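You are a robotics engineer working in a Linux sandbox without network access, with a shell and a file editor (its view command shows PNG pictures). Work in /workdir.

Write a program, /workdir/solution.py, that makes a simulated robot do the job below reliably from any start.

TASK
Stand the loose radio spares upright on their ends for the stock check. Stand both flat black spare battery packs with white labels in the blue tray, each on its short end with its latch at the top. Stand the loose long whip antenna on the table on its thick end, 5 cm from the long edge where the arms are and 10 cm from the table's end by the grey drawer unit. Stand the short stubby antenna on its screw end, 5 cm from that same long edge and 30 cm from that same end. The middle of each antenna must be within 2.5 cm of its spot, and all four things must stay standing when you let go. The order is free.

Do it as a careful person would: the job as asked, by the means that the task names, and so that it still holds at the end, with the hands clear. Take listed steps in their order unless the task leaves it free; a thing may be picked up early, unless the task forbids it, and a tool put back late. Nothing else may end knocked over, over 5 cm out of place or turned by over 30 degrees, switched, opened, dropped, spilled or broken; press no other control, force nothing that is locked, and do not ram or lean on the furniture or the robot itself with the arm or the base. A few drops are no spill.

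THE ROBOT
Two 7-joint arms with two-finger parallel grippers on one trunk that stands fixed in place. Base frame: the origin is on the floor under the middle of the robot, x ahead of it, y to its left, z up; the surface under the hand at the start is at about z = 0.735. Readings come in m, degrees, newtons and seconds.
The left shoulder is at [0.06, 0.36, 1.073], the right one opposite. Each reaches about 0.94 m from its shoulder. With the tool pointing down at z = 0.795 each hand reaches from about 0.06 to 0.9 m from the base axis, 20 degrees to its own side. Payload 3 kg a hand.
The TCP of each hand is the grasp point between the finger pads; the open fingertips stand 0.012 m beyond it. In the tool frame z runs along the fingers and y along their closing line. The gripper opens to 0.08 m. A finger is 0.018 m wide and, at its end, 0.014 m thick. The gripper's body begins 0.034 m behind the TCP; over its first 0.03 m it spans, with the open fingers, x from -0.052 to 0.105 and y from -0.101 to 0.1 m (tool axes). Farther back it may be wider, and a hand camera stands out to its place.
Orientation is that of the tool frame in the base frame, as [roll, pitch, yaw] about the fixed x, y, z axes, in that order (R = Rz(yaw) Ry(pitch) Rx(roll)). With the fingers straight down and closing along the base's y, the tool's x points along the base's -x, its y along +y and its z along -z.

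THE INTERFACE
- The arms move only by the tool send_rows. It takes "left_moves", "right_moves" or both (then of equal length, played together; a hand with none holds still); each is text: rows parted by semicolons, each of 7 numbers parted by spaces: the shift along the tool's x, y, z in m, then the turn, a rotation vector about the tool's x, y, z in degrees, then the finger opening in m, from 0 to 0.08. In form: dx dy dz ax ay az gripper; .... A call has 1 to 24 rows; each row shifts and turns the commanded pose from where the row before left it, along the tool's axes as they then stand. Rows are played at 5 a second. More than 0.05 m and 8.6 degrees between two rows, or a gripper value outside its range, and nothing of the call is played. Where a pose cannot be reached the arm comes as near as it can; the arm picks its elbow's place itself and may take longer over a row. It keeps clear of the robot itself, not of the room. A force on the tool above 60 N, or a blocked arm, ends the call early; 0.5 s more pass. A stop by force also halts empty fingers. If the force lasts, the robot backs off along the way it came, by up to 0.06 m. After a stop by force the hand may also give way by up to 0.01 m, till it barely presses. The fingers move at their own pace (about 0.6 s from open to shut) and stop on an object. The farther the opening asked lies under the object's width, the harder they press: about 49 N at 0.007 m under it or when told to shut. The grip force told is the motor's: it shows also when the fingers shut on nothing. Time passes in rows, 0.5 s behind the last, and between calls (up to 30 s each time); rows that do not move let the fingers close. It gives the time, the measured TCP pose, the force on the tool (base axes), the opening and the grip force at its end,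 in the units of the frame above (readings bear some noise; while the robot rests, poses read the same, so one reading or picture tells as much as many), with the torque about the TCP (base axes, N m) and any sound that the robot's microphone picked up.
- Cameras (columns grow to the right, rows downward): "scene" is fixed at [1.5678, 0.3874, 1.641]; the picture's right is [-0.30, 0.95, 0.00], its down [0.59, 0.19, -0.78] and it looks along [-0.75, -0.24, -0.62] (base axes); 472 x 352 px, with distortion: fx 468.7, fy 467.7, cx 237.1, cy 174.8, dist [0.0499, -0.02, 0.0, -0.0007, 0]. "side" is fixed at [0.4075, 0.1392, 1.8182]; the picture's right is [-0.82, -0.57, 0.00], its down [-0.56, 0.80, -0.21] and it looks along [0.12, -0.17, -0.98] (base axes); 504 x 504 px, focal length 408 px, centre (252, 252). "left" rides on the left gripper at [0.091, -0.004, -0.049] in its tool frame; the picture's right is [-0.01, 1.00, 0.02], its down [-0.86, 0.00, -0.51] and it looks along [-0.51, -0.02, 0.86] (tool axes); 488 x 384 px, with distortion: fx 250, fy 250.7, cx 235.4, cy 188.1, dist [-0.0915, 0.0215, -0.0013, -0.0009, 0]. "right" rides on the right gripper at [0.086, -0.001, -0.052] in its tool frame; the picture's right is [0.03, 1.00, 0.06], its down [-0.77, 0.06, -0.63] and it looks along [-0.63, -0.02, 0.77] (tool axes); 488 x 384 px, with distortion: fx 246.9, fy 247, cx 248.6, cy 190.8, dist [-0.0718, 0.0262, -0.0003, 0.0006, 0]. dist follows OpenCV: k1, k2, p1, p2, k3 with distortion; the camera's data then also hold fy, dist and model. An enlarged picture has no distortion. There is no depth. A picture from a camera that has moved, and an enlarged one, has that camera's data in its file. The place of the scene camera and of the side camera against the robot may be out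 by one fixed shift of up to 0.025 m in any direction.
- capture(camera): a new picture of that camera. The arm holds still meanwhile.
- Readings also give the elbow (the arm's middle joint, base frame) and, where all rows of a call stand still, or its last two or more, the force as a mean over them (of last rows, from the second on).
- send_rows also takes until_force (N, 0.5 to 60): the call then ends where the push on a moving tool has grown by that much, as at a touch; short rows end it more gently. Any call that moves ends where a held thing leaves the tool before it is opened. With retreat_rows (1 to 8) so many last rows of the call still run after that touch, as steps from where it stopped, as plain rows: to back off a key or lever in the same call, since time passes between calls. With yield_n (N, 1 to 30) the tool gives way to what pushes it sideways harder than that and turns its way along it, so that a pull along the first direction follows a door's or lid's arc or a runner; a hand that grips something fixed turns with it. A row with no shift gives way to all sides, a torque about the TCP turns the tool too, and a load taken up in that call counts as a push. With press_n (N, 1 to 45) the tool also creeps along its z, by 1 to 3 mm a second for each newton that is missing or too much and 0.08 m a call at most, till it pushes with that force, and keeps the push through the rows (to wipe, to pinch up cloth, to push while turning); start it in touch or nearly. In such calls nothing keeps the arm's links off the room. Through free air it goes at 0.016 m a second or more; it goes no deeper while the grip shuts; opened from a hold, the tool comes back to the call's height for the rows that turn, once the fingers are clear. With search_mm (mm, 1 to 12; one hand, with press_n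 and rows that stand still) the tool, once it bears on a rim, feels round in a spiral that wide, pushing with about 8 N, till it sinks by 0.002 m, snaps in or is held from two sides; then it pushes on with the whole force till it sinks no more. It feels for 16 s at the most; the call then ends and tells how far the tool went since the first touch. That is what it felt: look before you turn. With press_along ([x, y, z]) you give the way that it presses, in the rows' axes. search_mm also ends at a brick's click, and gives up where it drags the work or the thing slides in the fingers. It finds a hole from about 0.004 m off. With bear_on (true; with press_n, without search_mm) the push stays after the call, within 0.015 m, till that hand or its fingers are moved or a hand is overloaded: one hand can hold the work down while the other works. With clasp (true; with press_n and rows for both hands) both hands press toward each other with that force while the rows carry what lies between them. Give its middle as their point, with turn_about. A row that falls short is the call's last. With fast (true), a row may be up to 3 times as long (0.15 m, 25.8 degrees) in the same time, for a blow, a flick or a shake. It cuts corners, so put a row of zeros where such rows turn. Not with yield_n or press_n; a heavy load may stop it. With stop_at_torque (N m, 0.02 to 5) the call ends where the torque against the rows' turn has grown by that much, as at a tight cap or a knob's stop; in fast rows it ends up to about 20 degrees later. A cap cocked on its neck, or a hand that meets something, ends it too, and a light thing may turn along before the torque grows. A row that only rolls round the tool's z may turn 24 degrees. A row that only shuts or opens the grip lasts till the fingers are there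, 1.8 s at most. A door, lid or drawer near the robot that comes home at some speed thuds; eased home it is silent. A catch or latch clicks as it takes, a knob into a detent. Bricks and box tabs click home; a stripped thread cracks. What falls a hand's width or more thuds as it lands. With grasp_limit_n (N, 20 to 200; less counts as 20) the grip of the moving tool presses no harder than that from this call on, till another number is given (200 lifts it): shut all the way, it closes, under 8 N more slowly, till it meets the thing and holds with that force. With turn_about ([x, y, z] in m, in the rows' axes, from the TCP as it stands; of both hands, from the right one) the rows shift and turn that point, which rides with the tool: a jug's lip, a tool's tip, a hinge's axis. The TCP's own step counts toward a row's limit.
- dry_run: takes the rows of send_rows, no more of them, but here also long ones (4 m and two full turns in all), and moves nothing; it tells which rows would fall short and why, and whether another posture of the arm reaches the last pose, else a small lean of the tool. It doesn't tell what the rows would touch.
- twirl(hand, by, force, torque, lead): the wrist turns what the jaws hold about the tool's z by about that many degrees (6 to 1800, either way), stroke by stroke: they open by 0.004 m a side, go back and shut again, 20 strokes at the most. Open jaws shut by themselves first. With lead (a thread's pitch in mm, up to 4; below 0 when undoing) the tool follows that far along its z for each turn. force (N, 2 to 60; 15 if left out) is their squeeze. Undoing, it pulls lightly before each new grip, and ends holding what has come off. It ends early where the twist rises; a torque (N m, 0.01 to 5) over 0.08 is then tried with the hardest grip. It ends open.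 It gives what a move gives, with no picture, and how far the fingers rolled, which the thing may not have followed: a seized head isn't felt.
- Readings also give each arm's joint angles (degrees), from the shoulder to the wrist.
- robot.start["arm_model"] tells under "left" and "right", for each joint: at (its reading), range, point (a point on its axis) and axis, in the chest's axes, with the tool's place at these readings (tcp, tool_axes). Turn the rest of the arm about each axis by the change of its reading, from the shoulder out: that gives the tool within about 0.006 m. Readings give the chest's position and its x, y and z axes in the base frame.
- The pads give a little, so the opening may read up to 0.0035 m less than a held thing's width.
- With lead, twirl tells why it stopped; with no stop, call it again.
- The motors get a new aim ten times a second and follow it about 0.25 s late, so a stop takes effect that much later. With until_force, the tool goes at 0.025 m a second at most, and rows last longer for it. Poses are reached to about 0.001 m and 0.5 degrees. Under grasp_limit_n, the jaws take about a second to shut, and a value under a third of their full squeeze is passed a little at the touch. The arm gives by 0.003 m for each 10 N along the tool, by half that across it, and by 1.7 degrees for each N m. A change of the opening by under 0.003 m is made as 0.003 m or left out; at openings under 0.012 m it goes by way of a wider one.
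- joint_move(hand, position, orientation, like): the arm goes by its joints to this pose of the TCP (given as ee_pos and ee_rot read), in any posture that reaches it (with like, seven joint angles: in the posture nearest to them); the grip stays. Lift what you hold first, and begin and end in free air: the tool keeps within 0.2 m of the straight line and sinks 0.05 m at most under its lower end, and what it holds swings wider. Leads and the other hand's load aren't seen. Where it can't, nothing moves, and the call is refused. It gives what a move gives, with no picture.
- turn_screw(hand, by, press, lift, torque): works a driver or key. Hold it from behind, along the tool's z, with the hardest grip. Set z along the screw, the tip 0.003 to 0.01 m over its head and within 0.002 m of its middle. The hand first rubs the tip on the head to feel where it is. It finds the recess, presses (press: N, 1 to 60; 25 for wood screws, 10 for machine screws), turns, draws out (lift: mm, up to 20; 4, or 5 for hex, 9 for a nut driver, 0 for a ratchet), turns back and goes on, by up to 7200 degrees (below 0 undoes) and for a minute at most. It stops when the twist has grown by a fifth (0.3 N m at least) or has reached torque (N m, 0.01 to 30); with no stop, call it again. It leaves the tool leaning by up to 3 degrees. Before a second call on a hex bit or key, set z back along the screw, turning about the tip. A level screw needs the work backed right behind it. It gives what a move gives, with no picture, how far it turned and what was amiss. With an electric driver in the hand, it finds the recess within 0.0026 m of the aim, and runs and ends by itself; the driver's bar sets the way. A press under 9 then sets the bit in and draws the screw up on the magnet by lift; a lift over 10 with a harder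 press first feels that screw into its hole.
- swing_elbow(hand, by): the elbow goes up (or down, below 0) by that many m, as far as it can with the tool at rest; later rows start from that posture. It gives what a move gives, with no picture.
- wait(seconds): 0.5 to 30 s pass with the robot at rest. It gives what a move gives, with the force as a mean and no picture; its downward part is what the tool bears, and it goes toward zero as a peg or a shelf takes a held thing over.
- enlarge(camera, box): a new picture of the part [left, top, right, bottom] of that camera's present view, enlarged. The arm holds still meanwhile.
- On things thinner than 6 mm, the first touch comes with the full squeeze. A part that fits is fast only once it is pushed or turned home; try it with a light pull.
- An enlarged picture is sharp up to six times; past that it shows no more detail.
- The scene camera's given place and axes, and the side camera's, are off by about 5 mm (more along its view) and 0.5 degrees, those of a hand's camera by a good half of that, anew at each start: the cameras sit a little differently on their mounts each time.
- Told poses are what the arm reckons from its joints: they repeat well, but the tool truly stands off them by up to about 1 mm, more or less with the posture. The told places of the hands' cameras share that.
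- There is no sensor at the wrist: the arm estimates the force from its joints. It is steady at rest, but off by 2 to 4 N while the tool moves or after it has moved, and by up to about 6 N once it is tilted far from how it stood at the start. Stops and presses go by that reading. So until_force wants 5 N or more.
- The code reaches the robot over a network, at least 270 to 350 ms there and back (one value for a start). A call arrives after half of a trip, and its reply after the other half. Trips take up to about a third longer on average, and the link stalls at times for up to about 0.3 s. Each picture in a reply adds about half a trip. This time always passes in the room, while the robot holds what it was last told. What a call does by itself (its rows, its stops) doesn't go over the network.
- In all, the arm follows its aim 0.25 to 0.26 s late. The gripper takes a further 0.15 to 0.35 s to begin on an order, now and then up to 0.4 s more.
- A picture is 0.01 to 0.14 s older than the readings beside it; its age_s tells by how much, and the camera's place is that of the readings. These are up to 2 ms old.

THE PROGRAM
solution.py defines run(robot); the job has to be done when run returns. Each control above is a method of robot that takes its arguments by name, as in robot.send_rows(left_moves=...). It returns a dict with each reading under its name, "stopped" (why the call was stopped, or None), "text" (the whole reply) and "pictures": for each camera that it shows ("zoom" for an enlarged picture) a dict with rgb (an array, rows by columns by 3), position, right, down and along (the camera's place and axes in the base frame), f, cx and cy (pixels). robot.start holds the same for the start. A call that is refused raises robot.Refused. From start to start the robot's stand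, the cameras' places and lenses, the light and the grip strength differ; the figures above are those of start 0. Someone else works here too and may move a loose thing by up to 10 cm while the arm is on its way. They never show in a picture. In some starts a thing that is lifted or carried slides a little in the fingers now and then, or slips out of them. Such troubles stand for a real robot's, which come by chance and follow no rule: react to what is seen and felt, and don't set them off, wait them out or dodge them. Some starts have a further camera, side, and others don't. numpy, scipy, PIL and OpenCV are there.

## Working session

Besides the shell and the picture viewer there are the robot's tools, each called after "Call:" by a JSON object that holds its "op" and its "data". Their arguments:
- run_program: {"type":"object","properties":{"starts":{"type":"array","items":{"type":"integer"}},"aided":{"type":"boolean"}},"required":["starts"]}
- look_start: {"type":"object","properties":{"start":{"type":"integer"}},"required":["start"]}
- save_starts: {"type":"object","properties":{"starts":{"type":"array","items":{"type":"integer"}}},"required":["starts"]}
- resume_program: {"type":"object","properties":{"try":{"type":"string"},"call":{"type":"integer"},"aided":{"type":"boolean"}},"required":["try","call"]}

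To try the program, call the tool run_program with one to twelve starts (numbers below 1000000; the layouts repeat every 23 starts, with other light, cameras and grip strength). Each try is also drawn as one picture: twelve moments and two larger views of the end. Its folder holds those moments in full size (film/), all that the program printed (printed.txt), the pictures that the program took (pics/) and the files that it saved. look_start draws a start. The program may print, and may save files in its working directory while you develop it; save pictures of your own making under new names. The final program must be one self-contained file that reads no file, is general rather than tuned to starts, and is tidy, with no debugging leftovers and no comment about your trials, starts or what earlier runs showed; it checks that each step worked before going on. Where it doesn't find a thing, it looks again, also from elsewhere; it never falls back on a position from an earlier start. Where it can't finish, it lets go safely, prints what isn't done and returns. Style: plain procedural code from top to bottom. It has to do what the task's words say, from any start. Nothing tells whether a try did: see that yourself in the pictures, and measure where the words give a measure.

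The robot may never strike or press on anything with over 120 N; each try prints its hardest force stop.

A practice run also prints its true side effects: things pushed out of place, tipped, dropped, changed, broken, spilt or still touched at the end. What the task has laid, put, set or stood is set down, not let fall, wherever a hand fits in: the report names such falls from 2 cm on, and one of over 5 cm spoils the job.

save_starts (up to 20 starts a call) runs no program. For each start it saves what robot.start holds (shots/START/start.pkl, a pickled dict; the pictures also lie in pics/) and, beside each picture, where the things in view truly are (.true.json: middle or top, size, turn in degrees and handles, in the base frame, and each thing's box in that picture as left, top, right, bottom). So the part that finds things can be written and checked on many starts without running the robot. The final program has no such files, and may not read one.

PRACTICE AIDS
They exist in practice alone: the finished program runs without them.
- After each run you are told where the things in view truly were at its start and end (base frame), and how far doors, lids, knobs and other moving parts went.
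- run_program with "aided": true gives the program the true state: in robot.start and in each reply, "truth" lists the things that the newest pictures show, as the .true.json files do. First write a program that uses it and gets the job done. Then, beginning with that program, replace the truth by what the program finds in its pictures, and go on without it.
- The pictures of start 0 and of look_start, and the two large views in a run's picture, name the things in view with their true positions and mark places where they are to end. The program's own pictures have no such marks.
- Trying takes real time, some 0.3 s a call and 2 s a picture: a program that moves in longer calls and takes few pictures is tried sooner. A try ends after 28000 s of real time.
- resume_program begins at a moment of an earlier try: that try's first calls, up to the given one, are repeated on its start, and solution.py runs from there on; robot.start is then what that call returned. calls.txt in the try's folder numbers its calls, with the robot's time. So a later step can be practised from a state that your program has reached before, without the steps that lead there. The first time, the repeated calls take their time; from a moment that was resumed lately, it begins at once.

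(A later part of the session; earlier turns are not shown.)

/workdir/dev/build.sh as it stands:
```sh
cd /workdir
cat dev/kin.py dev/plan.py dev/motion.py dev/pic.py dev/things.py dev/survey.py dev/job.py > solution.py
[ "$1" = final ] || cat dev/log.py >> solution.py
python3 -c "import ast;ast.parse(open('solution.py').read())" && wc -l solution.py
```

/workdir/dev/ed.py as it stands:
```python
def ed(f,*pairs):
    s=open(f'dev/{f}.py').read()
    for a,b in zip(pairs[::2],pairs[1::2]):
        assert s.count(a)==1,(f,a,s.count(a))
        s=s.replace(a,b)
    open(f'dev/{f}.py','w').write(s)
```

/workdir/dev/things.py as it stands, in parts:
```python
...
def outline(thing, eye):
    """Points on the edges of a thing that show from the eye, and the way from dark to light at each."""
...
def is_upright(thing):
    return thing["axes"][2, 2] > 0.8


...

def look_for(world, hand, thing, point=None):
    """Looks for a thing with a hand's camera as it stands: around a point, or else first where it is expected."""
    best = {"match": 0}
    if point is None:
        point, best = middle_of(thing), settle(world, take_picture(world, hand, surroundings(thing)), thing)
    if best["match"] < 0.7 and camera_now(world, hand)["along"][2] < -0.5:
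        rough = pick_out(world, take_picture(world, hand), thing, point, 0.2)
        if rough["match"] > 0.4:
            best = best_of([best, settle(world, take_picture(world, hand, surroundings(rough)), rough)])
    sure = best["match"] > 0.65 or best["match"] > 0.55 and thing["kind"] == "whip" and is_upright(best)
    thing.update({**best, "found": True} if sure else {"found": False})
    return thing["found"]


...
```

```bash
cd /workdir && python3 dev/brief.py '019*'; grep -v '\.pic\|look_at' runs/019_start7/log.txt | cut -c1-170 | sed -n '1,110p'
```

```text
019_start7 survey unseen#9 unseen#11 NOPLAN NUDGE NUDGE NOPLAN NUDGE 
  #19 b@0.67,0.09,90 L0.45/0/1 lay c1.0 bump@643.1 GIVEUP nograsp 
  #22 b@0.67,0.08,90 L0.45/0/1 lay c1.3 bump@659.2 GIVEUP nograsp NUDGE 
  #25 b@0.67,0.08,90 L0.45/0/1 lay c1.2 bump@675.2 GIVEUP nograsp 
  #28 b@0.67,0.08,90 L0.45/0/1 lay c1.3 bump@691.4 GIVEUP nograsp 
  #31 b@0.67,0.09,90 L0.45/0/-1 lay c1.6 bump@714.8 GIVEUP nograsp 
  #34 b@0.67,0.09,90 L0.45/15/1 lay c1.6 bump@737.6 GIVEUP nograsp NUDGE 
  #37 b@0.67,0.09,90 L0.45/0/1 lay c2.1 bump@755.6 GIVEUP nograsp 
  #40 b@0.67,0.08,90 L0.45/-15/1 lay c2.1 bump@775.5 GIVEUP nograsp 
  #43 s@0.32,0.22,90 R0.45/0/1 lay c0.5 
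  #47 s@0.35,0.10,51 R0.55/42/1 UP c1.8 own(0,3.0,-0.1) side(-1,-3.5,0.0) 
  #55 w@0.15,0.19,0 L0.33/12/-1 UP c2.2 SLIP 
  #62 w@0.16,0.16,53 L0.33/12/-1 UP c2.1   survey NOPLAN NUDGE 
  #81 b@0.67,0.09,90 L0.62/25/1 UP c5.1 bump@1071.7 GIVEUP nograsp 
  #84 b@0.67,0.09,90 L0.45/0/1 lay c1.3 bump@1096.7 GIVEUP nograsp NUDGE 
  #87 b@0.67,0.09,90 L0.45/0/1 lay c1.5 bump@1112.4 GIVEUP nograsp 
  #90 b@0.67,0.08,90 L0.45/0/1 lay c1.3 bump@1137.2 GIVEUP nograsp 
  ...
  END t1781.0 b(0.808,0.118,t90) b(0.770,0.063,t0) s(0.303,0.050,t0) w(0.101,0.049,t0)
 444.4 corner [ 0.263 -0.16   0.735] 51.1 tray [0.715 0.087 0.   ] [0.132 0.084]
 444.4 measure_table
 453.3   corner [ 0.263 -0.16   0.735] 51.1 tray [0.715 0.087 0.   ] [0.132 0.084]
 470.5   .stop left [0.236 0.085 0.001] [-0.6, 2.0, 2.5] w 0.0296 7  row 11 (left hand): touch; the commanded pose now lies on the row's line, as far along as the tool go
 474.0   .stop left [0.236 0.084 0.001] [0.0, 1.7, 2.5] w 0.0296 6  row 8 (left hand): touch; the commanded pose now lies on the row's line, as far along as the tool got
 475.6   .stop left [0.236 0.084 0.001] [0.0, 1.7, 2.3] w 0.0296 6  row 4 (left hand): touch; the commanded pose now lies on the row's line, as far along as the tool got
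 475.6   =touch_down left 0.012 0.03 -> True
 477.3   corner [ 0.247 -0.171  0.724] 51.1 tray [0.726 0.088 0.   ] [0.136 0.086]
 477.3   corner [ 0.243 -0.163  0.724] 50.8 tray [0.723 0.092 0.   ] [0.136 0.086]
 477.3 =measure_table -> True
 477.3 survey
 512.6   corner [ 0.243 -0.163  0.724] 50.8 tray [0.729 0.086 0.   ] [0.137 0.084]
 512.6 =survey -> None
 512.6 find battery
 530.3   =look_for right battery . -> False
 535.1   =look_for right battery . -> False
 548.2   =look_for left (battery [0.63  0.427 0.007] h-0 t90.0 f-1 m0.65 ) . -> True
 548.2 =find -> True
 548.2 =plan_move (battery [0.63  0.427 0.007] h-0 t90.0 f-1 m0.65 ) -> None
 548.2 slide_clear (battery [0.63  0.427 0.007] h-0 t90.0 f-1 m0.65 )
 548.2 =slide_clear -> False
 548.2 slide_clear (battery [0.623 0.105 0.017] h90 t89.6 f1 m0.80 )
 566.5   =look_for left (battery [0.619 0.107 0.016] h90 t89.5 f1 m0.88 ) -> True
 577.7   .stop left [0.62  0.108 0.047] [0.5, 2.1, 3.3] w 0.0 6  row 22 (left hand): touch; the commanded pose now lies on the row's line, as far along as the tool got
 579.8   .stop left [0.621 0.107 0.047] [0.4, 1.8, 2.8] w 0.0 6  row 6 (left hand): touch; the commanded pose now lies on the row's line, as far along as the tool got
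 579.8   =touch_down left 0.032 0 -> True
 586.8   =look_for left (battery [0.629 0.103 0.01 ] h90 t90.0 f1 m0.71 ) -> True
 586.8 =slide_clear -> True
 586.8 =plan_move (battery [0.629 0.103 0.01 ] h90 t90.0 f1 m0.71 ) -> None
 586.8 slide_clear (battery [0.629 0.103 0.01 ] h90 t90.0 f1 m0.71 )
 604.3   =look_for left (battery [0.628 0.103 0.01 ] h90 t90.0 f1 m0.77 ) -> True
 619.5   .stop left [0.629 0.104 0.03 ] [-0.1, 1.1, 2.2] w 0.0 6  row 12 (left hand): touch; the commanded pose now lies on the row's line, as far along as the tool got
 621.4   .stop left [0.629 0.104 0.03 ] [0.2, 1.0, 2.1] w 0.0 6  row 5 (left hand): touch; the commanded pose now lies on the row's line, as far along as the tool got
 621.4   =touch_down left 0.032 0 -> True
 628.7   =look_for left (battery [0.669 0.086 0.01 ] h90 t90.0 f1 m0.88 ) -> True
 628.7 =slide_clear -> True
 628.7 =plan_move (battery [0.669 0.086 0.01 ] h90 t90.0 f1 m0.88 ) -> <left (0.45, 0, 1) sw69 up0 c1.0 to[0.316 0.087 0.007]>
 628.7 make (battery [0.669 0.086 0.01 ] h90 t90.0 f1 m0.88 ) <left (0.45, 0, 1) sw69 up0 c1.0 to[0.316 0.087 0.007]>
 636.1   =look_for left (battery [0.666 0.084 0.01 ] h90 t90.0 f1 m0.85 ) -> True
 636.1   =approach (battery [0.666 0.084 0.01 ] h90 t90.0 f1 m0.85 ) <left (0.45, 0, 1) sw69 up0 c1.0 to[0.316 0.087 0.007]> -> <left (0.45, 0, 1) sw69 up0 c0.0 to[0.316 
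 636.1   grasp (battery [0.666 0.084 0.01 ] h90 t90.0 f1 m0.85 ) <left (0.45, 0, 1) sw69 up0 c0.0 to[0.316 0.087 0.007]>
 640.9     =still_there left (battery [0.666 0.084 0.01 ] h90 t90.0 f1 m0.85 ) -> True
 643.1     .stop left [0.666 0.081 0.04 ] [0.2, 2.3, 3.7] w 0.0801 8  row 4 (left hand): touch; the commanded pose now lies on the row's line, as far along as the tool go
 643.1     =give_up <left (0.45, 0, 1) sw69 up0 c0.0 to[0.316 0.087 0.007]> -> None
 644.8     =look_for left (battery [0.666 0.084 0.01 ] h90 t90.0 f1 m0.85 ) -> True
 644.8   =grasp -> False
 644.8 =make -> None
 644.8 =plan_move (battery [0.666 0.084 0.01 ] h90 t90.0 f1 m0.85 ) -> <left (0.45, 0, 1) sw69 up0 c1.3 to[0.186 0.097 0.007]>
 644.8 make (battery [0.666 0.084 0.01 ] h90 t90.0 f1 m0.85 ) <left (0.45, 0, 1) sw69 up0 c1.3 to[0.186 0.097 0.007]>
 651.9   =look_for left (battery [0.666 0.084 0.01 ] h90 t90.0 f1 m0.86 ) -> True
 651.9   =approach (battery [0.666 0.084 0.01 ] h90 t90.0 f1 m0.86 ) <left (0.45, 0, 1) sw69 up0 c1.3 to[0.186 0.097 0.007]> -> <left (0.45, 0, 1) sw69 up0 c0.0 to[0.186 
 651.9   grasp (battery [0.666 0.084 0.01 ] h90 t90.0 f1 m0.86 ) <left (0.45, 0, 1) sw69 up0 c0.0 to[0.186 0.097 0.007]>
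 656.7     =still_there left (battery [0.666 0.084 0.01 ] h90 t90.0 f1 m0.86 ) -> True
 659.2     .stop left [0.666 0.082 0.04 ] [-0.6, 2.2, 5.3] w 0.0801 8  row 5 (left hand): touch; the commanded pose now lies on the row's line, as far along as the tool g
 659.2     =give_up <left (0.45, 0, 1) sw69 up0 c0.0 to[0.186 0.097 0.007]> -> None
 660.9     =look_for left (battery [0.666 0.084 0.01 ] h90 t90.0 f1 m0.86 ) -> True
 660.9   =grasp -> False
 660.9 =make -> None
 660.9 slide_clear (battery [0.666 0.084 0.01 ] h90 t90.0 f1 m0.86 )
 660.9 =slide_clear -> False
 660.9 =plan_move (battery [0.666 0.084 0.01 ] h90 t90.0 f1 m0.86 ) -> <left (0.45, 0, 1) sw99 up0 c1.2 to[0.314 0.106 0.007]>
 660.9 make (battery [0.666 0.084 0.01 ] h90 t90.0 f1 m0.86 ) <left (0.45, 0, 1) sw99 up0 c1.2 to[0.314 0.106 0.007]>
 668.1   =look_for left (battery [0.666 0.085 0.01 ] h90 t90.0 f1 m0.85 ) -> True
 668.1   =approach (battery [0.666 0.085 0.01 ] h90 t90.0 f1 m0.85 ) <left (0.45, 0, 1) sw99 up0 c1.2 to[0.314 0.106 0.007]> -> <left (0.45, 0, 1) sw99 up0 c0.0 to[0.314 
 668.1   grasp (battery [0.666 0.085 0.01 ] h90 t90.0 f1 m0.85 ) <left (0.45, 0, 1) sw99 up0 c0.0 to[0.314 0.106 0.007]>
 672.9     =still_there left (battery [0.666 0.085 0.01 ] h90 t90.0 f1 m0.85 ) -> True
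 675.2     .stop left [0.666 0.083 0.04 ] [-1.4, 2.0, 2.0] w 0.0801 8  row 4 (left hand): touch; the commanded pose now lies on the row's line, as far along as the tool g
 675.2     =give_up <left (0.45, 0, 1) sw99 up0 c0.0 to[0.314 0.106 0.007]> -> None
 676.9     =look_for left (battery [0.666 0.084 0.01 ] h90 t90.0 f1 m0.86 ) -> True
 676.9   =grasp -> False
 676.9 =make -> None
 676.9 =plan_move (battery [0.666 0.084 0.01 ] h90 t90.0 f1 m0.86 ) -> <left (0.45, 0, 1) sw69 up0 c1.3 to[0.186 0.097 0.007]>
 676.9 make (battery [0.666 0.084 0.01 ] h90 t90.0 f1 m0.86 ) <left (0.45, 0, 1) sw69 up0 c1.3 to[0.186 0.097 0.007]>
 684.2   =look_for left (battery [0.666 0.085 0.01 ] h90 t90.0 f1 m0.85 ) -> True
 684.2   =approach (battery [0.666 0.085 0.01 ] h90 t90.0 f1 m0.85 ) <left (0.45, 0, 1) sw69 up0 c1.3 to[0.186 0.097 0.007]> -> <left (0.45, 0, 1) sw69 up0 c0.0 to[0.186 
 684.2   grasp (battery [0.666 0.085 0.01 ] h90 t90.0 f1 m0.85 ) <left (0.45, 0, 1) sw69 up0 c0.0 to[0.186 0.097 0.007]>
 689.1     =still_there left (battery [0.666 0.085 0.01 ] h90 t90.0 f1 m0.85 ) -> True
 691.4     .stop left [0.666 0.082 0.04 ] [-0.6, 2.2, 4.4] w 0.0801 8  row 4 (left hand): touch; the commanded pose now lies on the row's line, as far along as the tool g
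 691.4     =give_up <left (0.45, 0, 1) sw69 up0 c0.0 to[0.186 0.097 0.007]> -> None
 693.0     =look_for left (battery [0.666 0.085 0.01 ] h90 t90.0 f1 m0.85 ) -> True
 693.0   =grasp -> False
 693.0 =make -> None
 693.0 =plan_move (battery [0.666 0.085 0.01 ] h90 t90.0 f1 m0.85 ) -> <left (0.45, 0, -1) sw69 up0 c1.6 to[0.186 0.097 0.007]>
 693.0 make (battery [0.666 0.085 0.01 ] h90 t90.0 f1 m0.85 ) <left (0.45, 0, -1) sw69 up0 c1.6 to[0.186 0.097 0.007]>
 707.5   =look_for left (battery [0.666 0.091 0.01 ] h90 t90.0 f1 m0.89 ) -> True
 707.5   =approach (battery [0.666 0.091 0.01 ] h90 t90.0 f1 m0.89 ) <left (0.45, 0, -1) sw69 up0 c1.6 to[0.186 0.097 0.007]> -> <left (0.45, 0, -1) sw69 up0 c0.0 to[0.18
 707.5   grasp (battery [0.666 0.091 0.01 ] h90 t90.0 f1 m0.89 ) <left (0.45, 0, -1) sw69 up0 c0.0 to[0.186 0.097 0.007]>
 712.4     =still_there left (battery [0.666 0.091 0.01 ] h90 t90.0 f1 m0.89 ) -> True
 714.8     .stop left [0.666 0.089 0.04 ] [-0.4, 1.2, 2.7] w 0.0801 8  row 5 (left hand): touch; the commanded pose now lies on the row's line, as far along as the tool g
 714.8     =give_up <left (0.45, 0, -1) sw69 up0 c0.0 to[0.186 0.097 0.007]> -> None
 716.5     =look_for left (battery [0.667 0.092 0.01 ] h90 t90.0 f1 m0.87 ) -> True
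 716.5   =grasp -> False
 716.5 =make -> None
 716.5 =plan_move (battery [0.667 0.092 0.01 ] h90 t90.0 f1 m0.87 ) -> <left (0.45, 15, 1) sw69 up0 c1.6 to[0.186 0.097 0.007]>
 716.5 make (battery [0.667 0.092 0.01 ] h90 t90.0 f1 m0.87 ) <left (0.45, 15, 1) sw69 up0 c1.6 to[0.186 0.097 0.007]>
 730.3   =look_for left (battery [0.666 0.085 0.01 ] h90 t90.0 f1 m0.78 ) -> True
 730.3   =approach (battery [0.666 0.085 0.01 ] h90 t90.0 f1 m0.78 ) <left (0.45, 15, 1) sw69 up0 c1.6 to[0.186 0.097 0.007]> -> <left (0.45, 15, 1) sw69 up0 c0.0 to[0.18
 730.3   grasp (battery [0.666 0.085 0.01 ] h90 t90.0 f1 m0.78 ) <left (0.45, 15, 1) sw69 up0 c0.0 to[0.186 0.097 0.007]>
 735.1     =still_there left (battery [0.666 0.085 0.01 ] h90 t90.0 f1 m0.78 ) -> True
 737.6     .stop left [0.667 0.082 0.042] [-0.6, 1.8, 3.9] w 0.0801 8  row 5 (left hand): touch; the commanded pose now lies on the row's line, as far along as the tool g
 737.6     =give_up <left (0.45, 15, 1) sw69 up0 c0.0 to[0.186 0.097 0.007]> -> None
 739.2     =look_for left (battery [0.666 0.085 0.01 ] h90 t90.0 f1 m0.78 ) -> True
 739.2   =grasp -> False
 739.2 =make -> None
 739.2 slide_clear (battery [0.666 0.085 0.01 ] h90 t90.0 f1 m0.78 )
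 739.2 =slide_clear -> False
 739.2 =plan_move (battery [0.666 0.085 0.01 ] h90 t90.0 f1 m0.78 ) -> <left (0.45, 0, 1) sw69 up0 c2.1 to[0.316 0.087 0.007]>
 739.2 make (battery [0.666 0.085 0.01 ] h90 t90.0 f1 m0.78 ) <left (0.45, 0, 1) sw69 up0 c2.1 to[0.316 0.087 0.007]>
 748.4   =look_for left (battery [0.666 0.084 0.01 ] h90 t90.0 f1 m0.84 ) -> True
 748.4   =approach (battery [0.666 0.084 0.01 ] h90 t90.0 f1 m0.84 ) <left (0.45, 0, 1) sw69 up0 c2.1 to[0.316 0.087 0.007]> -> <left (0.45, 0, 1) sw69 up0 c0.0 to[0.316 
```

View /workdir/runs/019_start7/film.png

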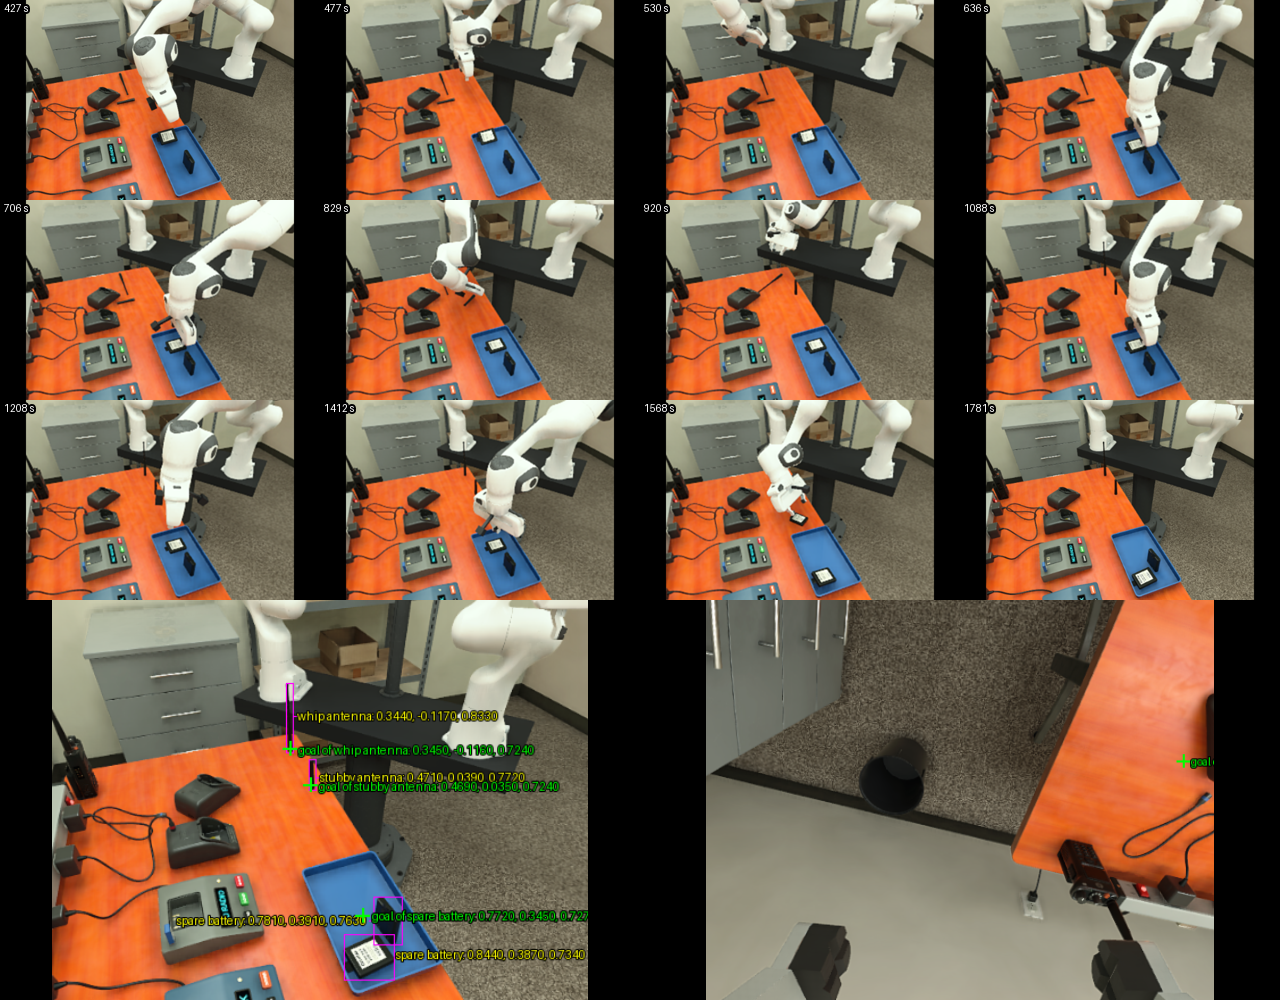

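```bash
cd /workdir && cat > /tmp/e2.py <<'EOF'
exec(open('dev/ed.py').read())
ed('things', '''    sure = best["match"] > 0.65 or best["match"] > 0.55 and thing["kind"] == "whip" and is_upright(best)
    thing.update({**best, "found": True} if sure else {"found": False})
''', '''    thing.update({**best, "found": True} if is_convincing(best) else {"found": False})
''',
'''def look_for(world, hand, thing, point=None):''', '''def is_convincing(pose):
    """A small plain dark shape must fit better than one with a label or a long outline."""
    if pose["match"] < 0.55:
        return False
    plain = pose["kind"] == "stubby" or pose["face"] < 0 and not is_upright(pose)
    return pose["kind"] == "whip" or pose["match"] > (0.72 if plain else 0.62)


def look_for(world, hand, thing, point=None):''')
EOF
python3 /tmp/e2.py && sh dev/build.sh; grep -h '=look_for' runs/01[2-4]*/log.txt | grep -o '(\w* .* t[0-9.]* f\S* m[0-9.]*' | awk '{k=$1; t=$(NF-2); sub("t","",t); m=$NF; sub("m","",m); key=k (t+0<20?"_up":"_ly") $(NF-1); n[key]++; if(!(key in lo)||m<lo[key])lo[key]=m; if(m<0.72)c[key]++} END{for(k in n)print k,n[k],lo[k],c[k]+0}'
```

```text
1430 solution.py
(stubby_lyf1 85 0.55 14
(stubby_upf-1 1 0.60 1
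(whip_upf1 50 0.57 13
(stubby_upf1 52 0.60 3
(battery_lyf1 344 0.67 116
(whip_lyf1 33 0.82 0
(battery_upf1 87 0.59 2
```

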